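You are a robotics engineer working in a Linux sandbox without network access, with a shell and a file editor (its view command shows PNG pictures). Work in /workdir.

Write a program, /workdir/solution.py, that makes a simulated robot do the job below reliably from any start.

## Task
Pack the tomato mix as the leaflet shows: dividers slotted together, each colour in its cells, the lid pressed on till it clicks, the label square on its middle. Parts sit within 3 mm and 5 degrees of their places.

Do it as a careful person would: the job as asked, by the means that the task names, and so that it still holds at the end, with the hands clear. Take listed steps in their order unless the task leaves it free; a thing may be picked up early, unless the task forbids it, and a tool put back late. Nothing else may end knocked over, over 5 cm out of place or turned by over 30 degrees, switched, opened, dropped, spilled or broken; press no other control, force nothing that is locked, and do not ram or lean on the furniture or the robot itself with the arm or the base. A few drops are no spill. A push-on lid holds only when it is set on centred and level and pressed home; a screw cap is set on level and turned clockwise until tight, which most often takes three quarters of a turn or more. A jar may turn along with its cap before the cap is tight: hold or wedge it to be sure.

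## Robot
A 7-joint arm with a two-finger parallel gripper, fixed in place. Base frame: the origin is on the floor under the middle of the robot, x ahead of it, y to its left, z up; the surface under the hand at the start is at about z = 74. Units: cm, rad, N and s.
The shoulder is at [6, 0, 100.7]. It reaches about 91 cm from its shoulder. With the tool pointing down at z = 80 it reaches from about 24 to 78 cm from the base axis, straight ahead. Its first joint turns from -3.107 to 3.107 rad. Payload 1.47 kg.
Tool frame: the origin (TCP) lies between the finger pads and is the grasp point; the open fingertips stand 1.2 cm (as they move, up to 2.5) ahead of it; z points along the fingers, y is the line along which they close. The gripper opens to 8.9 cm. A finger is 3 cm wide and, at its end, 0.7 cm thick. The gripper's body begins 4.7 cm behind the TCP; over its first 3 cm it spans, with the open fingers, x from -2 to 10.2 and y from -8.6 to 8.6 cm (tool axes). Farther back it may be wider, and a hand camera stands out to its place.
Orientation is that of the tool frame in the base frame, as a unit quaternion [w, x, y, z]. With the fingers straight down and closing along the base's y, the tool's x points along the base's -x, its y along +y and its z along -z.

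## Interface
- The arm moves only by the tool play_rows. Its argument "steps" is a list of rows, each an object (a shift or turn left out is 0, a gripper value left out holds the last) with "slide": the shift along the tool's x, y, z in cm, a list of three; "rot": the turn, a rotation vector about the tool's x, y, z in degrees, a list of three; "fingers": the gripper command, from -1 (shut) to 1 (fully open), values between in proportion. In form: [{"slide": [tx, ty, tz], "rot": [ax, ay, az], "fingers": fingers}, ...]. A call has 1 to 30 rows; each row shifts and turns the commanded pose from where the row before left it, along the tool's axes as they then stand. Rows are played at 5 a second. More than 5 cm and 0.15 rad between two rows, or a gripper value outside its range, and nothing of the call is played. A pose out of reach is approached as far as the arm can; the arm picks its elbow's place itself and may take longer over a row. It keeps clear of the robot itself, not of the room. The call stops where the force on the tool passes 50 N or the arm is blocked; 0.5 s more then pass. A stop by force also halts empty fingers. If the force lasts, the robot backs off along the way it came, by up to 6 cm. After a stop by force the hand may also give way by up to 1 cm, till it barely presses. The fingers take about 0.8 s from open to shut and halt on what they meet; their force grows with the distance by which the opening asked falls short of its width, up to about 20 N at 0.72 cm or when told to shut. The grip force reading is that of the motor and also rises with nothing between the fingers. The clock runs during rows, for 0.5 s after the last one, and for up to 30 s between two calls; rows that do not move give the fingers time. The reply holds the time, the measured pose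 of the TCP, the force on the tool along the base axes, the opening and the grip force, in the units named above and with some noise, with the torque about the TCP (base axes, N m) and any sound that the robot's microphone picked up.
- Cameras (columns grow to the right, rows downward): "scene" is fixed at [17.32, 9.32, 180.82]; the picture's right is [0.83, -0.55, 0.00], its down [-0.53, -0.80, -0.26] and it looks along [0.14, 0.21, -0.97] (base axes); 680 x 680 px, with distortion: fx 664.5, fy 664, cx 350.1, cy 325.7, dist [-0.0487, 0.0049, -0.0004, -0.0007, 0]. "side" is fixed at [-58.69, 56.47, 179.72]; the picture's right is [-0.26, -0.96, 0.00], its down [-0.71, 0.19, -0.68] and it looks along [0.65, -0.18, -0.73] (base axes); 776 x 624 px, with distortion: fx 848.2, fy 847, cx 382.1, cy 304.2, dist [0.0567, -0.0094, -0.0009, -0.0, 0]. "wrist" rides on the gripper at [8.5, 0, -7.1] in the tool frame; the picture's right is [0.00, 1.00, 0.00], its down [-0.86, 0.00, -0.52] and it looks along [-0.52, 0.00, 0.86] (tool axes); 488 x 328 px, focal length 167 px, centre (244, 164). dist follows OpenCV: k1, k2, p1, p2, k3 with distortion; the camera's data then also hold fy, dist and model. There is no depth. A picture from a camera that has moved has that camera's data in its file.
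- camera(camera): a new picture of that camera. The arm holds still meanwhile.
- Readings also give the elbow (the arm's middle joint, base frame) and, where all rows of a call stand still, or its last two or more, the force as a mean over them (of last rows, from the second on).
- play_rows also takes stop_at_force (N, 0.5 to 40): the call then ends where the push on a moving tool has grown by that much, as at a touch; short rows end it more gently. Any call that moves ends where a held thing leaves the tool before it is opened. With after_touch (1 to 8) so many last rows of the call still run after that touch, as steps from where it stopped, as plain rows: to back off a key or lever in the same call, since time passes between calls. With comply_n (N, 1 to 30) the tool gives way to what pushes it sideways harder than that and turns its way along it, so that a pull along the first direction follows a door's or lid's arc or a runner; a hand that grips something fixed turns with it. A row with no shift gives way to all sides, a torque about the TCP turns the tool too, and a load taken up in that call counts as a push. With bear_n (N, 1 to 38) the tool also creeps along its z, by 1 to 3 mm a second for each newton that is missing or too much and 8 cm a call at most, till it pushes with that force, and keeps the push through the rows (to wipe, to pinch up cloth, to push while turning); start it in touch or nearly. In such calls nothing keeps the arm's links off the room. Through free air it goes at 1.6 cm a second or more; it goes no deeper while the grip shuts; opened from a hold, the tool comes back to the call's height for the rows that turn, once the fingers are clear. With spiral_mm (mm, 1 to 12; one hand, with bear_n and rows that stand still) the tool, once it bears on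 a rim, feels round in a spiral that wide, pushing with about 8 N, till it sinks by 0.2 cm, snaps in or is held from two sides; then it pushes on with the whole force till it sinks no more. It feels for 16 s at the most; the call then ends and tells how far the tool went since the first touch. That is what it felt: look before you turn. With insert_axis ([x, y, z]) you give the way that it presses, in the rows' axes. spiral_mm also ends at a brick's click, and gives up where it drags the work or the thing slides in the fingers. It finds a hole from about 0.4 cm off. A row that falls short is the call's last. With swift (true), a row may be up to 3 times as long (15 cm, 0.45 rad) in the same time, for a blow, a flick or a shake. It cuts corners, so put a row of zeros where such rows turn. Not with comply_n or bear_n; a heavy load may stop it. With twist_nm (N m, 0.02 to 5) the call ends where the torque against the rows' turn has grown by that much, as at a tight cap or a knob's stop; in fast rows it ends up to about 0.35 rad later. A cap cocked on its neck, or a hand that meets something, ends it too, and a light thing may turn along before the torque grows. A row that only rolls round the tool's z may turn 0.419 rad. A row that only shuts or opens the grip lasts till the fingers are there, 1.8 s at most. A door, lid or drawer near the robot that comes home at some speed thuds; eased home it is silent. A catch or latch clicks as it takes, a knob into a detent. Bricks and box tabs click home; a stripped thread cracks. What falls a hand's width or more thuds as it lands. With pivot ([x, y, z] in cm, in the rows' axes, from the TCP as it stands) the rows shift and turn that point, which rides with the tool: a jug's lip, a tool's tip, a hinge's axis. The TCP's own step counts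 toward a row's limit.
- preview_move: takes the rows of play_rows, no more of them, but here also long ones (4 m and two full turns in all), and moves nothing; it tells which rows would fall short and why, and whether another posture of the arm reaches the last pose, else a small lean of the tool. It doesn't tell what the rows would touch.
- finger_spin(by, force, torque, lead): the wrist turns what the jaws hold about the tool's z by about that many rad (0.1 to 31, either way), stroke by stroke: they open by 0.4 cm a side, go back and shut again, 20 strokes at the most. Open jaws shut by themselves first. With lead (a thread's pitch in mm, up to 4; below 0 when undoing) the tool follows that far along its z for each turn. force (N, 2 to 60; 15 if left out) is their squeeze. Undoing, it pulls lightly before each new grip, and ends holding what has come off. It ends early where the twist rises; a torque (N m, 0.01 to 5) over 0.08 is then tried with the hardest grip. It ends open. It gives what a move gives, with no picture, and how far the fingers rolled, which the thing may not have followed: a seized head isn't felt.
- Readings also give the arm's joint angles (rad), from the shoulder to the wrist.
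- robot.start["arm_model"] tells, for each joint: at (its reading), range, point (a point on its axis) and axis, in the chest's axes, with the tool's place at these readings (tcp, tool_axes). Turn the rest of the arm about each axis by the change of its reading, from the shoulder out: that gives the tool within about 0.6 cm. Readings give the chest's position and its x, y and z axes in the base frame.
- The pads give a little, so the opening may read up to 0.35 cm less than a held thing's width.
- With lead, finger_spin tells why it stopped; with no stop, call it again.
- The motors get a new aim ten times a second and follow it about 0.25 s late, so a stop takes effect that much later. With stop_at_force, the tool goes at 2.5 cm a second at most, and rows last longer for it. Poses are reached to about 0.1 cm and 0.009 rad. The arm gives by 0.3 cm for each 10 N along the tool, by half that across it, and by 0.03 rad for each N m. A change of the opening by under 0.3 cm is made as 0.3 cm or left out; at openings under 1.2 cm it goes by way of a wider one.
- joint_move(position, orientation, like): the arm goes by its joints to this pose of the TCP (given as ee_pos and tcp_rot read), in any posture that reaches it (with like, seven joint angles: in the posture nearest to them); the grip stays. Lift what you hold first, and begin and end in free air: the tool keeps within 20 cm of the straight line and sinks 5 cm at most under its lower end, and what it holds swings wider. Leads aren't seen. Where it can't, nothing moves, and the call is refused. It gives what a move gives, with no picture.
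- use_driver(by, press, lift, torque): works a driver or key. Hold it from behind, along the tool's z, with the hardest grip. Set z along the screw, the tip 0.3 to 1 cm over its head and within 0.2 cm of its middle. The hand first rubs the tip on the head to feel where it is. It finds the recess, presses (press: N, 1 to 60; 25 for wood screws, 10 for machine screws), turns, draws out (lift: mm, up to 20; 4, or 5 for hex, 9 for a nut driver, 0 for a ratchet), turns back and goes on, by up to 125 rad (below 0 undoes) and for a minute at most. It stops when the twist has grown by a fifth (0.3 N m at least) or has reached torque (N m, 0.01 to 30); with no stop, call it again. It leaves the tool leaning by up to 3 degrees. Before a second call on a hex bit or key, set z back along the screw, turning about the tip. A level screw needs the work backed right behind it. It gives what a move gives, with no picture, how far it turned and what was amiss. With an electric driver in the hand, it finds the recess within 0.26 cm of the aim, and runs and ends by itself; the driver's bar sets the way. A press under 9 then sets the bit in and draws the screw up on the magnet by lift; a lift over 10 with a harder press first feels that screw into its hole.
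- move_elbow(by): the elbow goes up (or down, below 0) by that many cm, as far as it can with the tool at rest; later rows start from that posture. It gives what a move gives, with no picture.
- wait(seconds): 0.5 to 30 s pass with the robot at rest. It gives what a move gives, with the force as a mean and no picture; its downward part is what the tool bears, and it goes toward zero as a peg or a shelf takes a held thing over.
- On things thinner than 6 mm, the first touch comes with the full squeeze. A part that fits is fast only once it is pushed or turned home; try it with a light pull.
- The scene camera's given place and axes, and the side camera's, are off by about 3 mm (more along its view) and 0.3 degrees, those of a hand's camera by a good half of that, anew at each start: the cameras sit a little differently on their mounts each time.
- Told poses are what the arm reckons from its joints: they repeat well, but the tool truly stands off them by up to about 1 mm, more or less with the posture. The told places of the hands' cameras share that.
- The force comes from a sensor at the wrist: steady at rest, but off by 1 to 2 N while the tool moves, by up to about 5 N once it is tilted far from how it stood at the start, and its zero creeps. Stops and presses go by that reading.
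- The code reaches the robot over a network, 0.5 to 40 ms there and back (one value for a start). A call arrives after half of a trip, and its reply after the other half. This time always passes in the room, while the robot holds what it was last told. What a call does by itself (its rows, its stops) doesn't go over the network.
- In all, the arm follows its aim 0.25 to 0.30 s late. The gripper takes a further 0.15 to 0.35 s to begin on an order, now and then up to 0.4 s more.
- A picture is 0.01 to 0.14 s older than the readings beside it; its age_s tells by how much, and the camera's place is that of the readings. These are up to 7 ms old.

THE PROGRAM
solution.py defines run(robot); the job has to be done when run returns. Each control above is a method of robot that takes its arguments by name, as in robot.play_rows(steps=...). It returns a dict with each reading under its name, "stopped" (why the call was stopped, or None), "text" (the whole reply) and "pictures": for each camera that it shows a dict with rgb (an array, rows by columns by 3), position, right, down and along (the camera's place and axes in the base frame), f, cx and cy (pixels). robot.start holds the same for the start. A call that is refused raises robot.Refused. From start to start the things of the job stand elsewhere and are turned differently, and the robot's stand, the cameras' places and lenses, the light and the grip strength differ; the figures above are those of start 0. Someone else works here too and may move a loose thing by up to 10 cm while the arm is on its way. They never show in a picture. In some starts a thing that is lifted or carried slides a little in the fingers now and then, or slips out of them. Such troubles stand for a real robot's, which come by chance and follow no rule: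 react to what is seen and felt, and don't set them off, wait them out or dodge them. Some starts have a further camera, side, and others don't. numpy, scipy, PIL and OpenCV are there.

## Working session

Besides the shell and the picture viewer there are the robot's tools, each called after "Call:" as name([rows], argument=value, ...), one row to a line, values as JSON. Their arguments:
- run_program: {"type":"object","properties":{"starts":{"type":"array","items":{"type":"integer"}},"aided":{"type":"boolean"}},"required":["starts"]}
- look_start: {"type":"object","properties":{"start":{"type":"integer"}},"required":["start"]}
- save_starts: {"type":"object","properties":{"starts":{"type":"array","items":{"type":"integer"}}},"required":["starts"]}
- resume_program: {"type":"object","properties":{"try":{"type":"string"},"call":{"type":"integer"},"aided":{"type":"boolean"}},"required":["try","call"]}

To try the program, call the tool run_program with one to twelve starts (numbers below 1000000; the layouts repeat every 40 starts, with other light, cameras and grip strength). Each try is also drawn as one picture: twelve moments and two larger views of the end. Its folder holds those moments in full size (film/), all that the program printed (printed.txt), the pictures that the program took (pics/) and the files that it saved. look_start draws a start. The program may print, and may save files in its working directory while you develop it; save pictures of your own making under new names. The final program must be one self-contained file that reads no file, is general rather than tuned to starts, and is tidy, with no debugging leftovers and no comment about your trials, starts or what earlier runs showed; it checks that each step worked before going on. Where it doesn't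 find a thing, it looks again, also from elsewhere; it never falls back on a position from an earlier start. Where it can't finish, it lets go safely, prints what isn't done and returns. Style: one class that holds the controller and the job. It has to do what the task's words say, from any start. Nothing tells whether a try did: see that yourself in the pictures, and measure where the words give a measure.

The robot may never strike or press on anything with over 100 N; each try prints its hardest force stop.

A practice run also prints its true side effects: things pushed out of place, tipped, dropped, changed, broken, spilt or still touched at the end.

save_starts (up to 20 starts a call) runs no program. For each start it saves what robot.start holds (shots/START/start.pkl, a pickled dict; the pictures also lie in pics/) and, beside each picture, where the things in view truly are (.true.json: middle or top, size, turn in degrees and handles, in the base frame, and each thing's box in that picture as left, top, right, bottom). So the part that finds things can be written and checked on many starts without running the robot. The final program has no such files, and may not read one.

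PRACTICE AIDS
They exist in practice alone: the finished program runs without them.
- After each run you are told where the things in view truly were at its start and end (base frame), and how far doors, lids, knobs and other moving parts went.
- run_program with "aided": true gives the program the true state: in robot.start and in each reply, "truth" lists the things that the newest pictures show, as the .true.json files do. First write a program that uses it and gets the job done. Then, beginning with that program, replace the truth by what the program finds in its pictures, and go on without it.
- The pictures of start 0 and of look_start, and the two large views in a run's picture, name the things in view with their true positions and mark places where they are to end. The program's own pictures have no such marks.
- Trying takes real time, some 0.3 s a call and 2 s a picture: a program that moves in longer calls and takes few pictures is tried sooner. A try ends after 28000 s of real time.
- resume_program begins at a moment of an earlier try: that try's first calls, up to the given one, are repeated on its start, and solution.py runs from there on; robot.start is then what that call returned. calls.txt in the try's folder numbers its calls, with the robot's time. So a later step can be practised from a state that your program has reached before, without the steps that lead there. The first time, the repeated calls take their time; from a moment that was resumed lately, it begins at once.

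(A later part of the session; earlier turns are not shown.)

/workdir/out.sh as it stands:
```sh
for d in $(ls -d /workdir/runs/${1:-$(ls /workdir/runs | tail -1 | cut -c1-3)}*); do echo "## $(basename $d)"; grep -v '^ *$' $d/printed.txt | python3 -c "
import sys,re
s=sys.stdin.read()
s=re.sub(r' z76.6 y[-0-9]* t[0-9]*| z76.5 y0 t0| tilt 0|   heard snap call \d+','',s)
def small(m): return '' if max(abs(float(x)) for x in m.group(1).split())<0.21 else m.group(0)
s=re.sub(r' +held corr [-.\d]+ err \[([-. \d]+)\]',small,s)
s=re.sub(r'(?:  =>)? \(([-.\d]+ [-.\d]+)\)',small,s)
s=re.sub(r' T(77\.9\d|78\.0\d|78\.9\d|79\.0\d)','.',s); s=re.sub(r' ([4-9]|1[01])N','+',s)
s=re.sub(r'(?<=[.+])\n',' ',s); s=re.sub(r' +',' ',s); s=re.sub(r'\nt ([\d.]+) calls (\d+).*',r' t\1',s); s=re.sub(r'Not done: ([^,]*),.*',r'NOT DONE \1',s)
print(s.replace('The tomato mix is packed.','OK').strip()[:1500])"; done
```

Call:
run_program(starts=[19,26,28,29,30,32,33,34,35,36,37,39], aided=true)

```text
start 19: the program ran to its end; ended at 486 s after 351 calls; force stops 0; side effects: none; picture: runs/047_start19/film.png
truly, at the start (base frame, cm): long divider middle [46.0, -28.0, 76.1], turned -95.0 degrees; short divider middle [34.0, -27.0, 76.1], turned -95.0 degrees; short divider middle [38.0, -27.3, 76.1], turned -95.0 degrees; short divider middle [42.0, -27.7, 76.1], turned -95.0 degrees; cocktail tomato middle [38.1, 21.8, 76.0], turned -177.0 degrees; cocktail tomato middle [51.3, 29.4, 76.0], turned -130.0 degrees; cocktail tomato middle [30.9, 28.2, 76.0], turned -83.0 degrees; cocktail tomato middle [44.9, 22.2, 76.0], turned -36.0 degrees; cocktail tomato middle [51.7, 22.6, 76.0], turned 11.0 degrees; cocktail tomato middle [37.7, 28.6, 76.0], turned 58.0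 degrees; cocktail tomato middle [44.5, 29.0, 76.0], turned 105.0 degrees; cocktail tomato middle [31.3, 21.4, 76.0], turned 152.0 degrees; tomato label middle [45.7, 39.7, 81.0], turned -59.0 degrees; domed lid middle [56.1, -23.9, 75.0], turned -88.0 degrees; narrow label dispenser middle [50.6, 42.6, 77.6], turned -59.0 degrees; pulp tray middle [41.3, 25.4, 74.7], turned -87.0 degrees
truly, at the end (base frame, cm): long divider middle [45.7, 2.7, 76.5], turned 90.0 degrees; short divider middle [45.7, 7.5, 76.5], turned 0.0 degrees; short divider middle [45.7, 2.7, 76.5], turned 0.0 degrees; short divider middle [45.7, -2.2, 76.5], turned 0.0 degrees; cocktail tomato middle [43.3, 9.9, 76.6], turned 139.0 degrees; cocktail tomato middle [48.0, -4.5, 76.6], turned -163.0 degrees; cocktail tomato middle [48.0, 9.9, 76.6], turned -133.0 degrees; cocktail tomato middle [43.1, -4.4, 76.6], turned -71.0 degrees; cocktail tomato middle [43.2, 0.2, 76.6], turned -13.0 degrees; cocktail tomato middle [48.1, 5.1, 76.6], turned 15.0 degrees; cocktail tomato middle [48.2, 0.3, 76.6], turned 77.0 degrees; cocktail tomato middle [43.2, 5.1, 76.6], turned 104.0 degrees; tomato label middle [45.8, 2.6, 80.0], turned -90.0 degrees; domed lid middle [45.6, 2.6, 79.0], turned 90.0 degrees; cell punnet middle [45.6, 2.6, 76.6], turned -90.0 degrees; pulp tray middle [41.3, 25.4, 74.7], turned -87.0 degrees
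r 54 lean 0 w 6.8 True 4N o4.60   held corr 0.00 err [ 0.01 -0.1   0.01] tilt 0   held corr 0.00 err [ 0.02  0.04 -0.  ] tilt 0 T77.99   heard snap call 292

   label skew 0 pitch 20 [ 1.1  0.4 -0.   2.7  0.6 -1.2 -1.6] [0.09 0.04 0.1 ] bent [0.11 0.11] true [0.09 0.56] punnet [0.08 0.03] true [ 0.09 -0.04] seen [0.02 0.13]  => label (-0.00 0.20 z80.0 y0 t0) lid (0.00 0.00 z79.0 y0 t0)
The tomato mix is packed.
t 485.9 calls 349 [0, 43, 67, 91, 115, 133, 151, 169, 187, 205, 223, 241, 259, 294]

start 26: the program ran to its end; ended at 511 s after 356 calls; force stops 0; side effects: none; picture: runs/047_start26/film.png
truly, at the start (base frame, cm): long divider middle [75.7, 21.5, 76.1], turned -65.0 degrees; short divider middle [64.8, 16.4, 76.1], turned -65.0 degrees; short divider middle [68.4, 18.1, 76.1], turned -65.0 degrees; short divider middle [72.0, 19.8, 76.1], turned -65.0 degrees; cocktail tomato middle [31.2, 53.6, 76.0], turned -136.0 degrees; cocktail tomato middle [36.3, 67.9, 76.0], turned -89.0 degrees; cocktail tomato middle [21.6, 53.8, 76.0], turned -42.0 degrees; cocktail tomato middle [36.1, 58.3, 76.0], turned 5.0 degrees; cocktail tomato middle [41.0, 63.0, 76.0], turned 52.0 degrees; cocktail tomato middle [26.5, 58.5, 76.0], turned 99.0 degrees; cocktail tomato middle [31.4, 63.2, 76.0], turned 146.0 degrees; cocktail tomato middle [26.3, 48.9, 76.0], turned -167.0 degrees; tomato label middle [7.3, 63.3, 81.0], turned -73.0 degrees; domed lid middle [61.6, 45.5, 75.0], turned 133.0 degrees; narrow label dispenser middle [12.7, 65.0, 77.6], turned -73.0 degrees; pulp tray middle [31.3, 58.4, 74.7], turned -46.0 degrees
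truly, at the end (base frame, cm): long divider middle [44.6, 41.2, 76.5], turned 135.0 degrees; short divider middle [41.1, 44.7, 76.5], turned 45.0 degrees; short divider middle [44.6, 41.2, 76.5], turned 45.0 degrees; short divider middle [48.0, 37.8, 76.5], turned 45.0 degrees; cocktail tomato middle [37.6, 44.6, 76.6], turned -157.0 degrees; cocktail tomato middle [51.4, 37.7, 76.6], turned -102.0 degrees; cocktail tomato middle [41.2, 47.9, 76.6], turned -68.0 degrees; cocktail tomato middle [47.8, 34.4, 76.6], turned -15.0 degrees; cocktail tomato middle [44.5, 37.8, 76.6], turned 39.0 degrees; cocktail tomato middle [44.6, 44.7, 76.6], turned 76.0 degrees; cocktail tomato middle [47.9, 41.2, 76.6], turned 116.0 degrees; cocktail tomato middle [41.1, 41.3, 76.6], turned 169.0 degrees; tomato label middle [44.6, 41.2, 80.0], turned -45.0 degrees; domed lid middle [44.6, 41.2, 79.0], turned -45.0 degrees; cell punnet middle [44.6, 41.2, 76.6], turned -45.0 degrees; pulp tray middle [31.3, 58.4, 74.7], turned -46.0 degrees
0 w 6.8 True 6N o4.61   held corr 0.00 err [-0.25  0.01  0.09] tilt 0   held corr 0.00 err [-0.16 -0.04  0.05] tilt 0 T78.64 T78.07   heard snap call 301

   label skew 0 pitch 20 [ 1.5  0.9  0.8  1.5 -1.6  1.9  0.7] [-0.1  -0.17  0.1 ] bent [-0.01 -0.02] true [0.12 0.44] punnet [0.03 0.02] true [0.12 0.02] seen [0.06 0.12]  => label (0.00 0.00 z80.0 y0 t0) lid (0.00 0.00 z79.0 y0 t0)
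The tomato mix is packed.
t 510.6 calls 356 [0, 61, 85, 109, 133, 151, 169, 187, 205, 223, 241, 259, 277, 303]

start 28: the program ran to its end; ended at 534 s after 395 calls; force stops 0; side effects: none; picture: runs/047_start28/film.png
truly, at the start (base frame, cm): long divider middle [58.6, 8.2, 76.1], turned -42.0 degrees; short divider middle [50.6, -0.7, 76.1], turned -42.0 degrees; short divider middle [53.3, 2.2, 76.1], turned -42.0 degrees; short divider middle [55.9, 5.2, 76.1], turned -42.0 degrees; cocktail tomato middle [20.8, 42.3, 76.0], turned -128.0 degrees; cocktail tomato middle [23.8, 57.2, 76.0], turned -81.0 degrees; cocktail tomato middle [11.2, 41.2, 76.0], turned -34.0 degrees; cocktail tomato middle [25.0, 47.7, 76.0], turned 13.0 degrees; cocktail tomato middle [29.2, 53.0, 76.0], turned 60.0 degrees; cocktail tomato middle [15.4, 46.5, 76.0], turned 107.0 degrees; cocktail tomato middle [19.6, 51.9, 76.0], turned 154.0 degrees; cocktail tomato middle [16.6, 37.0, 76.0], turned -159.0 degrees; tomato label middle [8.0, 62.7, 81.0], turned -70.0 degrees; domed lid middle [82.1, 20.8, 75.0], turned -119.0 degrees; pulp tray middle [20.2, 47.1, 74.7], turned -38.0 degrees; narrow label dispenser middle [13.3, 64.6, 77.6], turned -70.0 degrees
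truly, at the end (base frame, cm): long divider middle [41.1, 30.6, 76.5], turned -45.0 degrees; short divider middle [44.5, 27.1, 76.5], turned 45.0 degrees; short divider middle [37.7, 34.0, 76.5], turned 45.0 degrees; short divider middle [41.1, 30.5, 76.5], turned 45.0 degrees; cocktail tomato middle [34.4, 33.7, 76.6], turned -154.0 degrees; cocktail tomato middle [47.9, 26.8, 76.6], turned -105.0 degrees; cocktail tomato middle [37.9, 37.0, 76.6], turned -69.0 degrees; cocktail tomato middle [44.5, 23.4, 76.6], turned -12.0 degrees; cocktail tomato middle [41.1, 26.9, 76.6], turned 42.0 degrees; cocktail tomato middle [41.1, 33.8, 76.6], turned 77.0 degrees; cocktail tomato middle [44.6, 30.4, 76.6], turned 117.0 degrees; cocktail tomato middle [37.8, 30.3, 76.6], turned 172.0 degrees; tomato label middle [41.1, 30.6, 80.0], turned -45.0 degrees; domed lid middle [41.1, 30.5, 79.0], turned 135.0 degrees; cell punnet middle [41.1, 30.5, 76.6], turned -45.0 degrees; pulp tray middle [20.2, 47.1, 74.7], turned -38.0 degrees
11  0.   -0.07] tilt 0   held corr 0.00 err [ 0.1  -0.03  0.4 ] tilt 0 T78.44 T78.49 T78.83 T78.49 T78.50 T78.88 T78.86 T78.49   heard snap call 340

   label skew 0 pitch 20 [ 1.5  0.8  0.8  1.6 -1.6  1.8  0.8] [ 0.02 -0.02  0.1 ] bent [0.01 0.08] true [0.05 0.54] punnet [-0.01  0.03] true [-0.02  0.04] seen [-0.05  0.24]  => label (-0.07 0.07 z80.0 y0 t0) lid (0.00 0.00 z79.0 y0 t0)
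The tomato mix is packed.
t 533.7 calls 395 [0, 43, 67, 100, 142, 160, 178, 196, 214, 232, 250, 268, 286, 342]

start 29: the program ran to its end; ended at 461 s after 337 calls; force stops 0; side effects: none; picture: runs/047_start29/film.png
truly, at the start (base frame, cm): long divider middle [43.8, -33.2, 76.1], turned -100.0 degrees; short divider middle [32.0, -31.1, 76.1], turned -100.0 degrees; short divider middle [35.9, -31.8, 76.1], turned -100.0 degrees; short divider middle [39.8, -32.5, 76.1], turned -100.0 degrees; cocktail tomato middle [41.9, 17.9, 76.0], turned 176.0 degrees; cocktail tomato middle [55.9, 23.7, 76.0], turned -137.0 degrees; cocktail tomato middle [35.6, 25.2, 76.0], turned -90.0 degrees; cocktail tomato middle [48.6, 17.4, 76.0], turned -43.0 degrees; cocktail tomato middle [55.4, 16.9, 76.0], turned 4.0 degrees; cocktail tomato middle [42.4, 24.7, 76.0], turned 51.0 degrees; cocktail tomato middle [49.2, 24.2, 76.0], turned 98.0 degrees; cocktail tomato middle [35.1, 18.5, 76.0], turned 145.0 degrees; tomato label middle [50.6, 37.2, 81.0], turned -94.0 degrees; domed lid middle [58.0, -33.1, 75.0], turned -92.0 degrees; divider rack middle [37.9, -32.2, 74.7], turned -100.0 degrees; cell punnet middle [45.5, -2.5, 76.6], turned -90.0 degrees
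truly, at the end (base frame, cm): long divider middle [45.7, -2.4, 76.5], turned -90.0 degrees; short divider middle [45.7, -7.2, 76.5], turned 0.0 degrees; short divider middle [45.7, -2.4, 76.5], turned 0.0 degrees; short divider middle [45.7, 2.4, 76.5], turned 0.0 degrees; cocktail tomato middle [43.1, 4.9, 76.6], turned 143.0 degrees; cocktail tomato middle [47.9, -9.5, 76.6], turned -163.0 degrees; cocktail tomato middle [48.0, 4.7, 76.6], turned -133.0 degrees; cocktail tomato middle [43.1, -9.5, 76.6], turned -73.0 degrees; cocktail tomato middle [43.2, -4.7, 76.6], turned -15.0 degrees; cocktail tomato middle [48.0, 0.1, 76.6], turned 16.0 degrees; cocktail tomato middle [48.0, -4.7, 76.6], turned 73.0 degrees; cocktail tomato middle [43.3, 0.1, 76.6], turned 105.0 degrees; tomato label middle [45.8, -2.3, 80.0], turned -90.0 degrees; domed lid middle [45.6, -2.4, 79.0], turned -90.0 degrees; cell punnet middle [45.6, -2.4, 76.6], turned -90.0 degrees; pulp tray middle [45.5, 21.1, 74.7], turned -94.0 degrees
lean 0 w 6.8 True 5N o4.65   held corr 0.00 err [-0.05 -0.   -0.04] tilt 0   held corr 0.00 err [-0.02  0.03 -0.02] tilt 0 T77.95   heard snap call 280

   label skew 0 pitch 20 [ 1.3  0.7 -0.   2.   1.6 -1.2 -2. ] [-0.17 -0.02  0.1 ] bent [0.05 0.14] true [0.15 0.49] punnet [0.04 0.03] true [ 0.15 -0.01] seen [-0.05  0.18]  => label (-0.10 0.20 z80.0 y0 t0) lid (0.00 0.00 z79.0 y0 t0)
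The tomato mix is packed.
t 460.4 calls 336 [0, 46, 70, 94, 118, 136, 154, 172, 190, 208, 226, 244, 262, 282]

start 30: the program ran to its end; ended at 551 s after 402 calls; force stops 1, the hardest at 50 N; side effects: none; picture: runs/047_start30/film.png
truly, at the start (base frame, cm): long divider middle [44.9, -27.4, 76.1], turned -119.0 degrees; short divider middle [34.3, -21.6, 76.1], turned -119.0 degrees; short divider middle [37.8, -23.5, 76.1], turned -119.0 degrees; short divider middle [41.3, -25.5, 76.1], turned -119.0 degrees; cocktail tomato middle [40.8, 20.6, 76.0], turned -177.0 degrees; cocktail tomato middle [54.1, 28.0, 76.0], turned -130.0 degrees; cocktail tomato middle [33.7, 27.1, 76.0], turned -83.0 degrees; cocktail tomato middle [47.6, 20.9, 76.0], turned -36.0 degrees; cocktail tomato middle [54.4, 21.2, 76.0], turned 11.0 degrees; cocktail tomato middle [40.5, 27.4, 76.0], turned 58.0 degrees; cocktail tomato middle [47.3, 27.7, 76.0], turned 105.0 degrees; cocktail tomato middle [34.0, 20.3, 76.0], turned 152.0 degrees; tomato label middle [54.5, 43.7, 81.0], turned -97.0 degrees; domed lid middle [64.7, -21.8, 75.0], turned 121.0 degrees; divider rack middle [39.6, -24.5, 74.7], turned -119.0 degrees; cell punnet middle [45.5, 2.5, 76.6], turned -90.0 degrees
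truly, at the end (base frame, cm): long divider middle [45.7, 2.5, 76.5], turned 90.0 degrees; short divider middle [45.7, -2.3, 76.5], turned 0.0 degrees; short divider middle [45.7, 2.5, 76.5], turned 0.0 degrees; short divider middle [45.7, 7.4, 76.5], turned 0.0 degrees; cocktail tomato middle [43.2, 9.8, 76.6], turned 148.0 degrees; cocktail tomato middle [48.0, -4.6, 76.6], turned -160.0 degrees; cocktail tomato middle [47.9, 9.7, 76.6], turned -128.0 degrees; cocktail tomato middle [43.3, -4.6, 76.6], turned -66.0 degrees; cocktail tomato middle [43.2, 0.2, 76.6], turned -12.0 degrees; cocktail tomato middle [47.9, 5.0, 76.6], turned 24.0 degrees; cocktail tomato middle [48.0, 0.2, 76.6], turned 76.0 degrees; cocktail tomato middle [43.3, 4.9, 76.6], turned 112.0 degrees; tomato label middle [45.7, 2.5, 80.0], turned -90.0 degrees; domed lid middle [45.6, 2.5, 79.0], turned -90.0 degrees; cell punnet middle [45.6, 2.5, 76.6], turned -90.0 degrees; pulp tray middle [44.0, 24.1, 74.7], turned -87.0 degrees
 err [ 0.04 -0.02  0.03] tilt 0   held corr 0.00 err [0.19 0.02 0.36] tilt 0 T78.44 T78.45 T78.92 T78.89 T78.41 T78.91 T78.90 T78.41   heard snap call 347

   label skew 0 pitch 20 [ 1.2  0.5 -0.   2.  -1.5  1.1  0.8] [-0.13 -0.01  0.1 ] bent [0.03 0.04] true [0.1  0.54] punnet [0.   0.01] true [0.1  0.04] seen [0.14 0.25]  => label (-0.00 0.10 z80.0 y0 t0) lid (0.00 0.00 z79.0 y0 t0)
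The tomato mix is packed.
t 551.3 calls 402 [0, 44, 79, 103, 163, 181, 199, 217, 235, 253, 271, 289, 307, 349]

start 32: the program ran to its end; ended at 455 s after 332 calls; force stops 0; side effects: none; picture: runs/047_start32/film.png
truly, at the start (base frame, cm): long divider middle [65.0, 10.9, 76.1], turned -68.0 degrees; short divider middle [53.9, 6.4, 76.1], turned -68.0 degrees; short divider middle [57.6, 7.9, 76.1], turned -68.0 degrees; short divider middle [61.3, 9.4, 76.1], turned -68.0 degrees; cocktail tomato middle [36.7, 53.7, 76.0], turned -129.0 degrees; cocktail tomato middle [40.1, 68.5, 76.0], turned -82.0 degrees; cocktail tomato middle [27.2, 52.7, 76.0], turned -35.0 degrees; cocktail tomato middle [41.1, 59.0, 76.0], turned 12.0 degrees; cocktail tomato middle [45.4, 64.2, 76.0], turned 59.0 degrees; cocktail tomato middle [31.5, 58.0, 76.0], turned 106.0 degrees; cocktail tomato middle [35.8, 63.3, 76.0], turned 153.0 degrees; cocktail tomato middle [32.4, 48.4, 76.0], turned -160.0 degrees; tomato label middle [15.5, 66.9, 81.0], turned -54.0 degrees; domed lid middle [67.8, 25.1, 75.0], turned -44.0 degrees; divider rack middle [59.4, 8.6, 74.7], turned -68.0 degrees; cell punnet middle [44.5, 33.9, 76.6], turned -45.0 degrees
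truly, at the end (base frame, cm): long divider middle [44.6, 34.1, 76.5], turned -45.0 degrees; short divider middle [41.2, 37.5, 76.5], turned 45.0 degrees; short divider middle [44.7, 34.1, 76.5], turned 45.0 degrees; short divider middle [48.0, 30.7, 76.5], turned 45.0 degrees; cocktail tomato middle [37.9, 37.3, 76.6], turned -141.0 degrees; cocktail tomato middle [51.4, 30.4, 76.6], turned -95.0 degrees; cocktail tomato middle [44.6, 30.6, 76.6], turned -64.0 degrees; cocktail tomato middle [48.0, 27.2, 76.6], turned -1.0 degrees; cocktail tomato middle [41.2, 40.8, 76.6], turned 44.0 degrees; cocktail tomato middle [44.7, 37.4, 76.6], turned 79.0 degrees; cocktail tomato middle [48.1, 34.1, 76.6], turned 132.0 degrees; cocktail tomato middle [41.2, 34.0, 76.6], turned -171.0 degrees; tomato label middle [44.6, 34.2, 80.0], turned -45.0 degrees; domed lid middle [44.6, 34.1, 79.0], turned -45.0 degrees; cell punnet middle [44.6, 34.1, 76.6], turned -45.0 degrees; pulp tray middle [36.3, 58.5, 74.7], turned -39.0 degrees
ean 0 w 6.8 True 5N o4.64   held corr 0.00 err [ 0.33 -0.02  0.01] tilt 0   held corr 0.00 err [ 0.25 -0.01  0.06] tilt 0 T78.08   heard snap call 277

   label skew 0 pitch 20 [ 1.5  0.5  0.4  1.9 -1.7  1.2  0.8] [0.08 0.08 0.1 ] bent [0.1  0.06] true [-0.12  0.49] punnet [-0.02 -0.02] true [-0.2  -0.01] seen [-0.09  0.07]  => label (-0.07 0.07 z80.0 y0 t0) lid (0.00 0.00 z79.0 y0 t0)
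The tomato mix is packed.
t 455.3 calls 332 [0, 43, 67, 91, 115, 133, 151, 169, 187, 205, 223, 241, 259, 279]

start 33: the program ran to its end; ended at 478 s after 347 calls; force stops 0; side effects: none; picture: runs/047_start33/film.png
truly, at the start (base frame, cm): long divider middle [46.2, -29.5, 76.1], turned -94.0 degrees; short divider middle [34.3, -28.6, 76.1], turned -94.0 degrees; short divider middle [38.3, -28.9, 76.1], turned -94.0 degrees; short divider middle [42.2, -29.2, 76.1], turned -94.0 degrees; cocktail tomato middle [46.7, 22.4, 76.0], turned 173.0 degrees; cocktail tomato middle [61.0, 27.4, 76.0], turned -140.0 degrees; cocktail tomato middle [40.8, 30.0, 76.0], turned -93.0 degrees; cocktail tomato middle [53.4, 21.5, 76.0], turned -46.0 degrees; cocktail tomato middle [60.2, 20.6, 76.0], turned 1.0 degrees; cocktail tomato middle [47.5, 29.1, 76.0], turned 48.0 degrees; cocktail tomato middle [54.3, 28.2, 76.0], turned 95.0 degrees; cocktail tomato middle [39.9, 23.3, 76.0], turned 142.0 degrees; tomato label middle [42.5, 45.8, 81.0], turned -108.0 degrees; domed lid middle [65.6, -27.6, 75.0], turned -166.0 degrees; pulp tray middle [50.5, 25.3, 74.7], turned -97.0 degrees; narrow label dispenser middle [47.9, 44.0, 77.6], turned -108.0 degrees
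truly, at the end (base frame, cm): long divider middle [50.7, 2.3, 76.5], turned 90.0 degrees; short divider middle [50.7, 2.3, 76.5], turned 0.0 degrees; short divider middle [50.7, -2.5, 76.5], turned 0.0 degrees; short divider middle [50.7, 7.2, 76.5], turned 0.0 degrees; cocktail tomato middle [48.2, 9.4, 76.6], turned 142.0 degrees; cocktail tomato middle [53.0, -4.8, 76.6], turned -169.0 degrees; cocktail tomato middle [53.0, 9.4, 76.6], turned -137.0 degrees; cocktail tomato middle [48.2, -4.9, 76.6], turned -73.0 degrees; cocktail tomato middle [48.2, -0.1, 76.6], turned -21.0 degrees; cocktail tomato middle [53.1, 4.7, 76.6], turned 10.0 degrees; cocktail tomato middle [53.2, -0.1, 76.6], turned 67.0 degrees; cocktail tomato middle [48.2, 4.7, 76.6], turned 109.0 degrees; tomato label middle [50.7, 2.3, 80.0], turned -90.0 degrees; domed lid middle [50.7, 2.3, 79.0], turned -90.0 degrees; cell punnet middle [50.7, 2.3, 76.6], turned -90.0 degrees; pulp tray middle [50.5, 25.3, 74.7], turned -97.0 degrees
6 lean 0 w 6.8 True 5N o4.56   held corr 0.00 err [-0.02  0.02 -0.03] tilt 0   held corr 0.00 err [ 0.06  0.01 -0.04] tilt 0 T77.94   heard snap call 292

   label skew 0 pitch 20 [ 1.4  0.6 -0.   1.8 -1.2  1.4  0.8] [0.04 0.1  0.1 ] bent [-0.01  0.1 ] true [-0.11  0.53] punnet [0.01 0.01] true [-0.01 -0.07] seen [0.05 0.06]  => label (0.00 0.00 z80.0 y0 t0) lid (0.00 0.00 z79.0 y0 t0)
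The tomato mix is packed.
t 477.5 calls 347 [0, 43, 67, 91, 115, 133, 151, 169, 187, 205, 223, 241, 259, 294]

start 34: the program ran to its end; ended at 470 s after 344 calls; force stops 0; side effects: none; picture: runs/047_start34/film.png
truly, at the start (base frame, cm): long divider middle [69.2, 14.3, 76.1], turned -47.0 degrees; short divider middle [60.4, 6.2, 76.1], turned -47.0 degrees; short divider middle [63.3, 8.9, 76.1], turned -47.0 degrees; short divider middle [66.3, 11.6, 76.1], turned -47.0 degrees; cocktail tomato middle [34.8, 44.6, 76.0], turned -123.0 degrees; cocktail tomato middle [36.6, 59.7, 76.0], turned -76.0 degrees; cocktail tomato middle [25.3, 42.7, 76.0], turned -29.0 degrees; cocktail tomato middle [38.5, 50.3, 76.0], turned 18.0 degrees; cocktail tomato middle [42.3, 55.9, 76.0], turned 65.0 degrees; cocktail tomato middle [29.1, 48.3, 76.0], turned 112.0 degrees; cocktail tomato middle [32.8, 54.0, 76.0], turned 159.0 degrees; cocktail tomato middle [31.0, 38.9, 76.0], turned -154.0 degrees; tomato label middle [16.6, 58.0, 81.0], turned -41.0 degrees; domed lid middle [87.8, 23.9, 75.0], turned 168.0 degrees; cell punnet middle [51.6, 33.9, 76.6], turned -45.0 degrees; divider rack middle [64.8, 10.2, 74.7], turned -47.0 degrees
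truly, at the end (base frame, cm): long divider middle [51.8, 33.9, 76.5], turned -45.0 degrees; short divider middle [48.4, 37.4, 76.5], turned 45.0 degrees; short divider middle [51.8, 33.9, 76.5], turned 45.0 degrees; short divider middle [55.2, 30.5, 76.5], turned 45.0 degrees; cocktail tomato middle [44.9, 37.3, 76.6], turned -134.0 degrees; cocktail tomato middle [58.4, 30.5, 76.6], turned -100.0 degrees; cocktail tomato middle [48.4, 40.6, 76.6], turned -52.0 degrees; cocktail tomato middle [55.1, 27.1, 76.6], turned 10.0 degrees; cocktail tomato middle [51.7, 30.5, 76.6], turned 50.0 degrees; cocktail tomato middle [51.8, 37.2, 76.6], turned 89.0 degrees; cocktail tomato middle [55.2, 33.8, 76.6], turned 141.0 degrees; cocktail tomato middle [48.4, 34.0, 76.6], turned -172.0 degrees; tomato label middle [51.8, 34.0, 80.0], turned -46.0 degrees; domed lid middle [51.8, 34.0, 79.0], turned 135.0 degrees; cell punnet middle [51.8, 34.0, 76.6], turned -45.0 degrees; pulp tray middle [33.8, 49.3, 74.7], turned -33.0 degrees
n 0 w 6.8 True 14N o5.21   held corr 0.00 err [-0.13  0.   -0.01] tilt 0   held corr 0.00 err [-0.12 -0.07 -0.07] tilt 1 T78.03   heard snap call 289

   label skew 0 pitch 20 [ 1.   0.2  0.8  2.5 -2.   1.   1. ] [ 0.03 -0.09  0.1 ] bent [-0.14  0.03] true [-0.02  0.63] punnet [-0.04 -0.03] true [0.06 0.14] seen [0.02 0.25]  => label (0.00 0.00 z80.0 y-1 t0) lid (0.00 0.00 z79.0 y0 t0)
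The tomato mix is packed.
t 469.6 calls 344 [0, 43, 66, 90, 113, 131, 149, 167, 185, 203, 221, 239, 257, 291]

start 35: the program ran to its end; ended at 493 s after 361 calls; force stops 0; side effects: none; picture: runs/047_start35/film.png
truly, at the start (base frame, cm): long divider middle [66.7, 11.1, 76.1], turned -66.0 degrees; short divider middle [55.8, 6.2, 76.1], turned -66.0 degrees; short divider middle [59.4, 7.8, 76.1], turned -66.0 degrees; short divider middle [63.1, 9.5, 76.1], turned -66.0 degrees; cocktail tomato middle [27.7, 45.8, 76.0], turned -133.0 degrees; cocktail tomato middle [32.1, 60.3, 76.0], turned -86.0 degrees; cocktail tomato middle [18.1, 45.5, 76.0], turned -39.0 degrees; cocktail tomato middle [32.4, 50.7, 76.0], turned 8.0 degrees; cocktail tomato middle [37.0, 55.7, 76.0], turned 55.0 degrees; cocktail tomato middle [22.7, 50.4, 76.0], turned 102.0 degrees; cocktail tomato middle [27.4, 55.4, 76.0], turned 149.0 degrees; cocktail tomato middle [23.0, 40.8, 76.0], turned -164.0 degrees; tomato label middle [14.2, 64.8, 81.0], turned -79.0 degrees; domed lid middle [73.2, 28.6, 75.0], turned -25.0 degrees; divider rack middle [61.2, 8.6, 74.7], turned -66.0 degrees; cell punnet middle [44.5, 33.9, 76.6], turned -45.0 degrees
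truly, at the end (base frame, cm): long divider middle [44.6, 34.2, 76.5], turned -45.0 degrees; short divider middle [41.1, 37.6, 76.5], turned 45.0 degrees; short divider middle [44.6, 34.2, 76.5], turned 45.0 degrees; short divider middle [48.0, 30.7, 76.5], turned 45.0 degrees; cocktail tomato middle [37.7, 37.4, 76.6], turned -153.0 degrees; cocktail tomato middle [51.4, 30.6, 76.6], turned -106.0 degrees; cocktail tomato middle [41.2, 40.8, 76.6], turned -65.0 degrees; cocktail tomato middle [47.9, 27.4, 76.6], turned -10.0 degrees; cocktail tomato middle [44.6, 30.6, 76.6], turned 42.0 degrees; cocktail tomato middle [44.5, 37.4, 76.6], turned 79.0 degrees; cocktail tomato middle [48.1, 34.2, 76.6], turned 122.0 degrees; cocktail tomato middle [41.2, 34.0, 76.6], turned 174.0 degrees; tomato label middle [44.5, 34.0, 80.0], turned -45.0 degrees; domed lid middle [44.5, 34.2, 79.0], turned -45.0 degrees; cell punnet middle [44.5, 34.2, 76.6], turned -45.0 degrees; pulp tray middle [27.6, 50.6, 74.7], turned -43.0 degrees
 r 51 lean 0 w 6.8 True 16N o5.18   held corr 0.00 err [0.07 0.04 0.01] tilt 0   held corr 0.00 err [-0.06  0.03  0.07] tilt 0 T78.09   heard snap call 301

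   label skew 0 pitch 20 [ 1.4  1.   0.8  1.4 -1.7  1.9  0.7] [-0.04  0.    0.1 ] bent [0.03 0.04] true [0.06 0.51] punnet [0.   0.06] true [0.06 0.09] seen [0.02 0.  ]  => label (0.14 -0.14 z80.0 y0 t0) lid (0.00 0.00 z79.0 y0 t0)
The tomato mix is packed.
t 493.4 calls 361 [0, 43, 67, 91, 115, 133, 151, 169, 187, 205, 223, 241, 259, 303]

start 36: the program ran to its end; ended at 455 s after 324 calls; force stops 0; side effects: none; picture: runs/047_start36/film.png
truly, at the start (base frame, cm): long divider middle [56.3, 8.6, 76.1], turned -48.0 degrees; short divider middle [47.4, 0.6, 76.1], turned -48.0 degrees; short divider middle [50.3, 3.3, 76.1], turned -48.0 degrees; short divider middle [53.3, 6.0, 76.1], turned -48.0 degrees; cocktail tomato middle [14.9, 45.3, 76.0], turned -133.0 degrees; cocktail tomato middle [19.3, 59.8, 76.0], turned -86.0 degrees; cocktail tomato middle [5.2, 45.0, 76.0], turned -39.0 degrees; cocktail tomato middle [19.5, 50.2, 76.0], turned 8.0 degrees; cocktail tomato middle [24.2, 55.1, 76.0], turned 55.0 degrees; cocktail tomato middle [9.9, 49.9, 76.0], turned 102.0 degrees; cocktail tomato middle [14.6, 54.9, 76.0], turned 149.0 degrees; cocktail tomato middle [10.2, 40.3, 76.0], turned -164.0 degrees; tomato label middle [3.2, 57.1, 81.0], turned -22.0 degrees; domed lid middle [68.4, 21.4, 75.0], turned -33.0 degrees; divider rack middle [51.8, 4.6, 74.7], turned -48.0 degrees; cell punnet middle [37.5, 33.9, 76.6], turned -45.0 degrees
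truly, at the end (base frame, cm): long divider middle [37.5, 33.9, 76.5], turned 135.0 degrees; short divider middle [41.0, 30.5, 76.5], turned 45.0 degrees; short divider middle [37.6, 33.9, 76.5], turned 45.0 degrees; short divider middle [34.2, 37.3, 76.5], turned 45.0 degrees; cocktail tomato middle [30.8, 37.2, 76.6], turned -173.0 degrees; cocktail tomato middle [44.2, 30.5, 76.6], turned -120.0 degrees; cocktail tomato middle [34.3, 40.7, 76.6], turned -87.0 degrees; cocktail tomato middle [40.9, 27.0, 76.6], turned -28.0 degrees; cocktail tomato middle [37.6, 30.4, 76.6], turned 28.0 degrees; cocktail tomato middle [37.6, 37.2, 76.6], turned 60.0 degrees; cocktail tomato middle [41.1, 33.9, 76.6], turned 118.0 degrees; cocktail tomato middle [34.2, 33.9, 76.6], turned 151.0 degrees; tomato label middle [36.7, 34.6, 80.1], turned -144.0 degrees; domed lid middle [37.6, 33.9, 79.0], turned 135.0 degrees; cell punnet middle [37.6, 33.9, 76.6], turned -45.0 degrees; leaflet middle [54.6, 57.7, 87.3], turned -51.0 degrees
  3.1]
 seen None  => label (-1.13 -0.14 z80.1 y-9 t2) lid (0.00 0.00 z79.0 y0 t0)
label: the arm fell short of its aim
   MISHAP at call 316 log 51 [36.5 32.5 89.5] [ 1.6  1.3 -1.7  1.7 -1.9 -1.7  3.1]
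 seen None  => label (-1.13 -0.14 z80.1 y-9 t2) lid (0.00 0.00 z79.0 y0 t0)
label: the arm fell short of its aim
   MISHAP at call 322 log 52 [36.5 32.6 89.5] [ 1.6  1.3 -1.7  1.7 -1.9 -1.7  3.1]
Not done: label
t 455.4 calls 324 [0, 43, 67, 91, 115, 133, 151, 169, 187, 205, 223, 241, 259, 285]

start 37: the program ran to its end; ended at 457 s after 338 calls; force stops 0; side effects: none; picture: runs/047_start37/film.png
truly, at the start (base frame, cm): long divider middle [42.5, -33.7, 76.1], turned -106.0 degrees; short divider middle [31.0, -30.3, 76.1], turned -106.0 degrees; short divider middle [34.8, -31.4, 76.1], turned -106.0 degrees; short divider middle [38.7, -32.5, 76.1], turned -106.0 degrees; cocktail tomato middle [47.7, 11.9, 76.0], turned -176.0 degrees; cocktail tomato middle [60.7, 19.7, 76.0], turned -129.0 degrees; cocktail tomato middle [40.4, 18.1, 76.0], turned -82.0 degrees; cocktail tomato middle [54.5, 12.4, 76.0], turned -35.0 degrees; cocktail tomato middle [61.2, 13.0, 76.0], turned 12.0 degrees; cocktail tomato middle [47.2, 18.7, 76.0], turned 59.0 degrees; cocktail tomato middle [53.9, 19.2, 76.0], turned 106.0 degrees; cocktail tomato middle [40.9, 11.4, 76.0], turned 153.0 degrees; tomato label middle [55.7, 31.3, 81.0], turned -56.0 degrees; domed lid middle [58.0, -36.9, 75.0], turned -96.0 degrees; cell punnet middle [45.5, -7.5, 76.6], turned -90.0 degrees; divider rack middle [36.8, -32.0, 74.7], turned -106.0 degrees
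truly, at the end (base frame, cm): long divider middle [45.7, -7.4, 76.5], turned -90.0 degrees; short divider middle [45.6, -2.6, 76.5], turned 0.0 degrees; short divider middle [45.7, -7.5, 76.5], turned 0.0 degrees; short divider middle [45.7, -12.3, 76.5], turned 0.0 degrees; cocktail tomato middle [43.2, -0.4, 76.6], turned 172.0 degrees; cocktail tomato middle [48.0, -14.7, 76.6], turned -141.0 degrees; cocktail tomato middle [43.1, -9.9, 76.6], turned -106.0 degrees; cocktail tomato middle [43.2, -14.7, 76.6], turned -46.0 degrees; cocktail tomato middle [48.1, -0.4, 76.6], turned 0.0 degrees; cocktail tomato middle [48.0, -5.1, 76.6], turned 37.0 degrees; cocktail tomato middle [48.2, -10.0, 76.6], turned 83.0 degrees; cocktail tomato middle [43.3, -5.1, 76.6], turned 140.0 degrees; tomato label middle [45.7, -7.4, 80.0], turned -90.0 degrees; domed lid middle [45.6, -7.5, 79.0], turned -90.0 degrees; cell punnet middle [45.6, -7.5, 76.6], turned -90.0 degrees; pulp tray middle [50.8, 15.5, 74.7], turned -86.0 degrees
lid r 64 lean 0 w 6.8 True 9N o4.57   held corr 0.00 err [0.11 0.03 0.24] tilt 0   held corr 0.00 err [0.19 0.04 0.15] tilt 0 T78.21   heard snap call 281

   label skew 0 pitch 20 [ 0.5  0.4  0.   2.7 -0.1 -1.2 -1.6] [0.1  0.02 0.1 ] bent [0.03 0.18] true [-0.06  0.55] punnet [0.06 0.04] true [-0.07 -0.05] seen [0.03 0.28]  => label (-0.10 0.10 z80.0 y0 t0) lid (0.00 0.00 z79.0 y0 t0)
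The tomato mix is packed.
t 456.7 calls 337 [0, 43, 71, 95, 119, 137, 155, 173, 191, 209, 227, 245, 263, 283]

start 39: the program ran to its end; ended at 452 s after 334 calls; force stops 0; side effects: none; picture: runs/047_start39/film.png
truly, at the start (base frame, cm): long divider middle [59.7, 11.9, 76.1], turned -33.0 degrees; short divider middle [53.1, 1.9, 76.1], turned -33.0 degrees; short divider middle [55.3, 5.3, 76.1], turned -33.0 degrees; short divider middle [57.5, 8.6, 76.1], turned -33.0 degrees; cocktail tomato middle [24.4, 41.8, 76.0], turned -127.0 degrees; cocktail tomato middle [27.3, 56.8, 76.0], turned -80.0 degrees; cocktail tomato middle [14.9, 40.5, 76.0], turned -33.0 degrees; cocktail tomato middle [28.6, 47.2, 76.0], turned 14.0 degrees; cocktail tomato middle [32.7, 52.6, 76.0], turned 61.0 degrees; cocktail tomato middle [19.0, 46.0, 76.0], turned 108.0 degrees; cocktail tomato middle [23.2, 51.4, 76.0], turned 155.0 degrees; cocktail tomato middle [20.3, 36.4, 76.0], turned -158.0 degrees; tomato label middle [6.9, 56.5, 81.0], turned -68.0 degrees; domed lid middle [75.3, 17.1, 75.0], turned 159.0 degrees; cell punnet middle [41.0, 30.4, 76.6], turned -45.0 degrees; leaflet middle [60.4, 51.7, 87.3], turned -40.0 degrees
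truly, at the end (base frame, cm): long divider middle [41.2, 30.4, 76.5], turned -45.0 degrees; short divider middle [37.8, 33.9, 76.5], turned 45.0 degrees; short divider middle [41.2, 30.4, 76.5], turned 45.0 degrees; short divider middle [44.7, 27.0, 76.5], turned 45.0 degrees; cocktail tomato middle [34.4, 33.7, 76.6], turned -147.0 degrees; cocktail tomato middle [47.9, 27.0, 76.6], turned -101.0 degrees; cocktail tomato middle [37.9, 37.1, 76.6], turned -60.0 degrees; cocktail tomato middle [44.5, 23.6, 76.6], turned -4.0 degrees; cocktail tomato middle [41.2, 27.0, 76.6], turned 48.0 degrees; cocktail tomato middle [41.2, 33.8, 76.6], turned 84.0 degrees; cocktail tomato middle [44.7, 30.4, 76.6], turned 126.0 degrees; cocktail tomato middle [38.0, 30.3, 76.6], turned -180.0 degrees; tomato label middle [41.2, 30.5, 80.0], turned -45.0 degrees; domed lid middle [41.2, 30.4, 79.0], turned 135.0 degrees; cell punnet middle [41.2, 30.4, 76.6], turned -45.0 degrees; pulp tray middle [23.8, 46.6, 74.7], turned -37.0 degrees
ean 0 w 6.8 True 6N o4.64   held corr 0.00 err [ 0.07 -0.05 -0.  ] tilt 0   held corr 0.00 err [ 0.05 -0.01 -0.06] tilt 0 T77.92   heard snap call 277

   label skew 0 pitch 10 [ 1.5  0.8  0.8  1.8 -1.6  2.   0.9] [0.02 0.04 0.1 ] bent [0.01 0.05] true [-0.05  0.53] punnet [ 0.04 -0.05] true [-0.05 -0.03] seen [-0.07  0.14]  => label (-0.07 0.07 z80.0 y0 t0) lid (0.00 0.00 z79.0 y0 t0)
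The tomato mix is packed.
t 452.1 calls 333 [0, 43, 67, 91, 115, 133, 151, 169, 187, 205, 223, 241, 259, 279]
```

```bash
cd /workdir && sh out.sh
```

```text
## 047_start19
tilt 1.. .. .. tilt 1.. ++++++++ lid r 55 lean 0 w 6.8 True+ o4.53lid: it slipped out of the fingers
 MISHAP at call 267 log 43 [ 55.2 -23.4 80.3] [-0.4 0.5 0. 1.9 -0. 0.8 1.1]
 lid r 54 lean 0 w 6.8 True+ o4.60. label skew 0 pitch 20 [ 1.1 0.4 -0. 2.7 0.6 -1.2 -1.6] [0.09 0.04 0.1 ] bent [0.11 0.11] true [0.09 0.56] punnet [0.08 0.03] true [ 0.09 -0.04] seen [0.02 0.13] => label (-0.00 0.20 z80.0 y0 t0) lid (0.00 0.00 z79.0 y0 t0)
OK t 485.9 calls 349 [0, 43, 67, 91, 115, 133, 151, 169, 187, 205, 223, 241, 259, 294]
## 047_start26
long divider: it slipped out of the fingers
 MISHAP at call 27 log 7 [74.9 21.2 83.4] [ 0.3 1. -0.1 0.9 0.1 1.1 1.4]
 held corr 0.01 err [ 0.16 0.01 -0.22] T77.82. .. .. .. ++++++++ lid r 72 lean 0 w 6.8 True+ o4.61 held corr 0.00 err [-0.25 0.01 0.09] T78.64. label skew 0 pitch 20 [ 1.5 0.9 0.8 1.5 -1.6 1.9 0.7] [-0.1 -0.17 0.1 ] bent [-0.01 -0.02] true [0.12 0.44] punnet [0.03 0.02] true [0.12 0.02] seen [0.06 0.12] => label (0.00 0.00 z80.0 y0 t0) lid (0.00 0.00 z79.0 y0 t0)
OK t 510.6 calls 356 [0, 61, 85, 109, 133, 151, 169, 187, 205, 223, 241, 259, 277, 303]
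## 047_start28
.. .. .. short divider 3: it slipped out of the fingers
 MISHAP at call 108 log 19 [50.5 -0.9 84. ] [ 0.3 0.1 -0.4 2.3 0.1 0.7 0.7]
.. ++++ (-0.06 -0.22)++++ lid r 79 lean 20 w 7.6 False+ o4.93 held corr 0.00 err [-0.24 -0.01 0.13] rest_lid touch 1.11 lid r 46 lean 0 w 6.8 True 22N o5.18 held corr 0.00 err [ 0.1 -0.03 0.4 ] T78.44 T78.49 T78.83 T78.49 T78.50 T78.88 T78.86 T78.49
 label skew 0 pitch 20 [ 1.5 0.8 0.8 1.6 -1.6 1.8 0.8] [ 0.02 -0.02 0.1 ] bent [0.01 0.08] true [0.05 0.54] punnet [-0.01 0.03] true [-0.02 0.04] seen [-0.05 0.24] => label (-0.07 0.07 z80.0 y0 t0) lid (0.00 0.00 z79.0 y0 t0)
OK t 533.7 calls 395 [0, 43, 67, 100, 142, 160, 178, 196, 214, 232, 250, 268, 286, 342]
## 047_start29
.. .. .. .. ++++++++ (-0.22 -0.04)
 lid r 62 lean 0 w 6.8 True+ o4.65. label skew 0 pitch 20 [ 1.3 0.7 -0. 2. 1.6 -1.2 -2. ] [-0.17 -0.02 0.1 ] bent [0.05 0.14] true [0.15 0.49] punnet [0.04 0.03] true [ 0.15 -0.01] seen [-0.05 0.18] => label (-0.10 0.20 z80.0 y0 t0) lid (0.00 0.00 z79.0 y0 t0)
OK t 460.4 calls 336 [0, 46, 70, 94, 118, 136, 154, 172, 190, 208, 226, 244, 262, 282]
## 047_start30
.. short divider 1: the arm stopped: stopped in row 10: the force on the tool passed its limit at 50 N (the readings are from after the stop); the commanded pose is now the measured one
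 MISHAP at call 45 log 9 [79.9 4.9 87.1] [-0. 1. 0. 0.9 0.3 1.1 -1.3]
.. => (-0.00 0.06 z76.5 y-1 t0)
.. short divider 3: it slipped out of the fingers
 MISHAP at call 111 log 18 [ 34.3 -21.5 84.1] [-0.6 -0.2 -0. 2.6 -0. 0.7 1.4]
short divider 3: it slipped out of the fingers
 MISHAP at call 129 log 21 [ 34.2 -21.5 84.1] [-0.6 -0.2 -0.1 2.6 -0. 0.7 1.4]
.. ++++++++ lid r 63 lean 0 w 6.8 True+ o4.64 held corr 0.00 err [0.19 0.02 0.36] T78.44 T78.45. T78.89 T78.41.. T78.41
 label skew 0 pitch 20 [ 1.2 0.5 -0. 2. -1.5 1.1 0.8] [-0.13 -0.01 0.1 ] bent [0.03 0.04] true [0.1 0.54] punnet [0. 0.01] true [0.1 0.04] seen [0.14 0.25] => label (-0.00 0.10 z80.0 y0 t0) lid (0.00 0.00 z79.0 y0 t0)
OK t 551.3 calls 402 [0, 44, 79, 103, 163, 181, 199, 217, 235, 253, 271, 289, 307, 349]
## 047_start32
.. .. .. .. ++++++++ lid r 67 lean 0 w 6.8 True+ o4.64 held corr 0.00 err [ 0.33 -0.02 0.01] held corr 0.00 err [ 0.25 -0.01 0.06]. label skew 0 pitch 20 [ 1.5 0.5 0.4 1.9 -1.7 1.2 0.8] [0.08 0.08 0.1 ] bent [0.1 0.06] true [-0.12 0.49] punnet [-0.02 -0.02] true [-0.2 -0.01] seen [-0.09 0.07] => label (-0.07 0.07 z80.0 y0 t0) lid (0.00 0.00 z79.0 y0 t0)
OK t 455.3 calls 332 [0, 43, 67, 91, 115, 133, 151, 169, 187, 205, 223, 241, 259, 279]
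## 047_start33
.. .. .. .. ++++++++ lid r 66 lean 0 w 6.8 Truelid: the fingers missed it
 MISHAP at call 267 log 43 [ 65.6 -27.6 77.3] [-0.7 0.9 0.4 1.3 -0.4 1. -0.5]
 lid r 66 lean 0 w 6.8 True+ o4.56. label skew 0 pitch 20 [ 1.4 0.6 -0. 1.8 -1.2 1.4 0.8] [0.04 0.1 0.1 ] bent [-0.01 0.1 ] true [-0.11 0.53] punnet [0.01 0.01] true [-0.01 -0.07] seen [0.05 0.06] => label (0.00 0.00 z80.0 y0 t0) lid (0.00 0.00 z79.0 y0 t0)
OK t 477.5 calls 347 [0, 43, 67, 91, 115, 133, 151, 169, 187, 205, 223, 241, 259, 294]
## 047_start34
. T77.76
 T77.78
 T78.81
 tilt 1 T77.78
++++++++ lid r 85 lean 45 w 6.8 False+ o4.68 held corr 0.00 err [-0.41 -0.01 0.06] rest_lid touch 1.75 lid r 57 lean 0 w 6.8 True 14N o5.21 tilt 1. label skew 0 pitch 20 [ 1. 0.2 0.8 2.5 -2. 1. 1. ] [ 0.03 -0.09 0.1 ] bent [-0.14 0.03] true [-0.02 0.63] punnet [-0.04 -0.03] true [0.06 0.14] seen [0.02 0.25] => label (0.00 0.00 z80.0 y-1 t0) lid (0.00 0.00 z79.0 y0 t0)
OK t 469.6 calls 344 [0, 43, 66, 90, 113, 131, 149, 167, 185, 203, 221, 239, 257, 291]
## 047_start35
.. .. tilt 1.. .. ++++++ (0.06 -0.21)++ lid r 73 lean 10 w 6.8 True+ o4.64 held corr 0.37 err [ 0.33 -0.03 0.12] tilt 1 T78.27 rest_lid touch 0.92lid: it does not click
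 MISHAP at call 282 log 45 [43.9 33.7 82.1] [ 0.4 0.3 0.4 2.2 -0.2 0.5 0.1]
 lid r 51 lean 0 w 6.8 True 16N o5.18. label skew 0 pitch 20 [ 1.4 1. 0.8 1.4 -1.7 1.9 0.7] [-0.04 0. 0.1 ] bent [0.03 0.04] true [0.06 0.51] punnet [0. 0.06] true [0.06 0.09] seen [0.02 0. ] => label (0.14 -0.14 z80.0 y0 t0) lid (0.00 0.00 z79.0 y0 t0)
OK t 493.4 calls 361 [0, 43, 67, 91, 115, 133, 151, 169, 187, 205, 223, 241, 259, 303]
## 047_start36
.. .. .. .. ++++++++ lid r 66 lean 0 w 6.8 True+ o4.67 held corr 0.00 err [ 0.31 -0.03 0.01] T78.53 T78.48. label skew 30 pitch 10 [ 1.2 0.7 0.4 2.7 -0.1 -1.5 -1.8] [0.01 0.05 0.1 ]label: the arm stopped: stopped in row 2: the arm was blocked (forearm on something outside); the commanded pose is now the measured one
 MISHAP at call 304 log 49 [ 3.1 53. 82. ] [ 1.2 1. 0.3 2.4 -0.3 -1.6 -1.8]
 seen None => label (-3.05 -2.75 z86.4 y21 t61) lid (0.00 0.00 z79.0 y0 t0)
label: the arm fell short of its aim
 MISHAP at call 310 log 50 [36.6 32.4 89.4] [ 1.6 1.3 -1.7 1.7 -1.9 -1.6 3.1]
 seen None => label (-1.13 -0.14 z80.1 y-9 t2) lid (0.00 0.00 z79.0 y0 t0)
label: the arm fell short of its aim
 MISHAP at call 316 log 51 [36.5 32.5 89.5] [ 1.6 1.3 -1.7 1.7 -1.9 -1.7 3.1]
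 seen None => label (-1.13 -0.14 z80.1 y-9 t2) lid (0.00 0.00 z79.0 y0 t0)
label: the arm fell short of its aim
 MISHAP at call 322 log 52 [36.5 32.6 89.5] [ 1.6 1.3 -1.7 1.7 -1.9 -1.7 3.1]
Not done: label t455.4
## 047_start37
.. T80.90.. => (0.00 0.05 z76.5 y-1 t0)
.. .. ++++++++ lid r 64 lean 0 w 6.8 True+ o4.57 held corr 0.00 err [0.11 0.03 0.24] T78.21
 label skew 0 pitch 20 [ 0.5 0.4 0. 2.7 -0.1 -1.2 -1.6] [0.1 0.02 0.1 ] bent [0.03 0.18] true [-0.06 0.55] punnet [0.06 0.04] true [-0.07 -0.05] seen [0.03 0.28] => label (-0.10 0.10 z80.0 y0 t0) lid (0.00 0.00 z79.0 y0 t0)
OK t 456.7 calls 337 [0, 43, 71, 95, 119, 137, 155, 173, 191, 209, 227, 245, 263, 283]
## 047_start39
.. .. .. .. ++ (0.22 0.06)++++++ lid r 72 lean 0 w 6.8 True+ o4.64. label skew 0 pitch 10 [ 1.5 0.8 0.8 1.8 -1.6 2. 0.9] [0.02 0.04 0.1 ] bent [0.01 0.05] true [-0.05 0.53] punnet [ 0.04 -0.05] true [-0.05 -0.03] seen [-0.07 0.14] => label (-0.07 0.07 z80.0 y0 t0) lid (0.00 0.00 z79.0 y0 t0)
OK t 452.1 calls 333 [0, 43, 67, 91, 115, 133, 151, 169, 187, 205, 223, 241, 259, 279]
```

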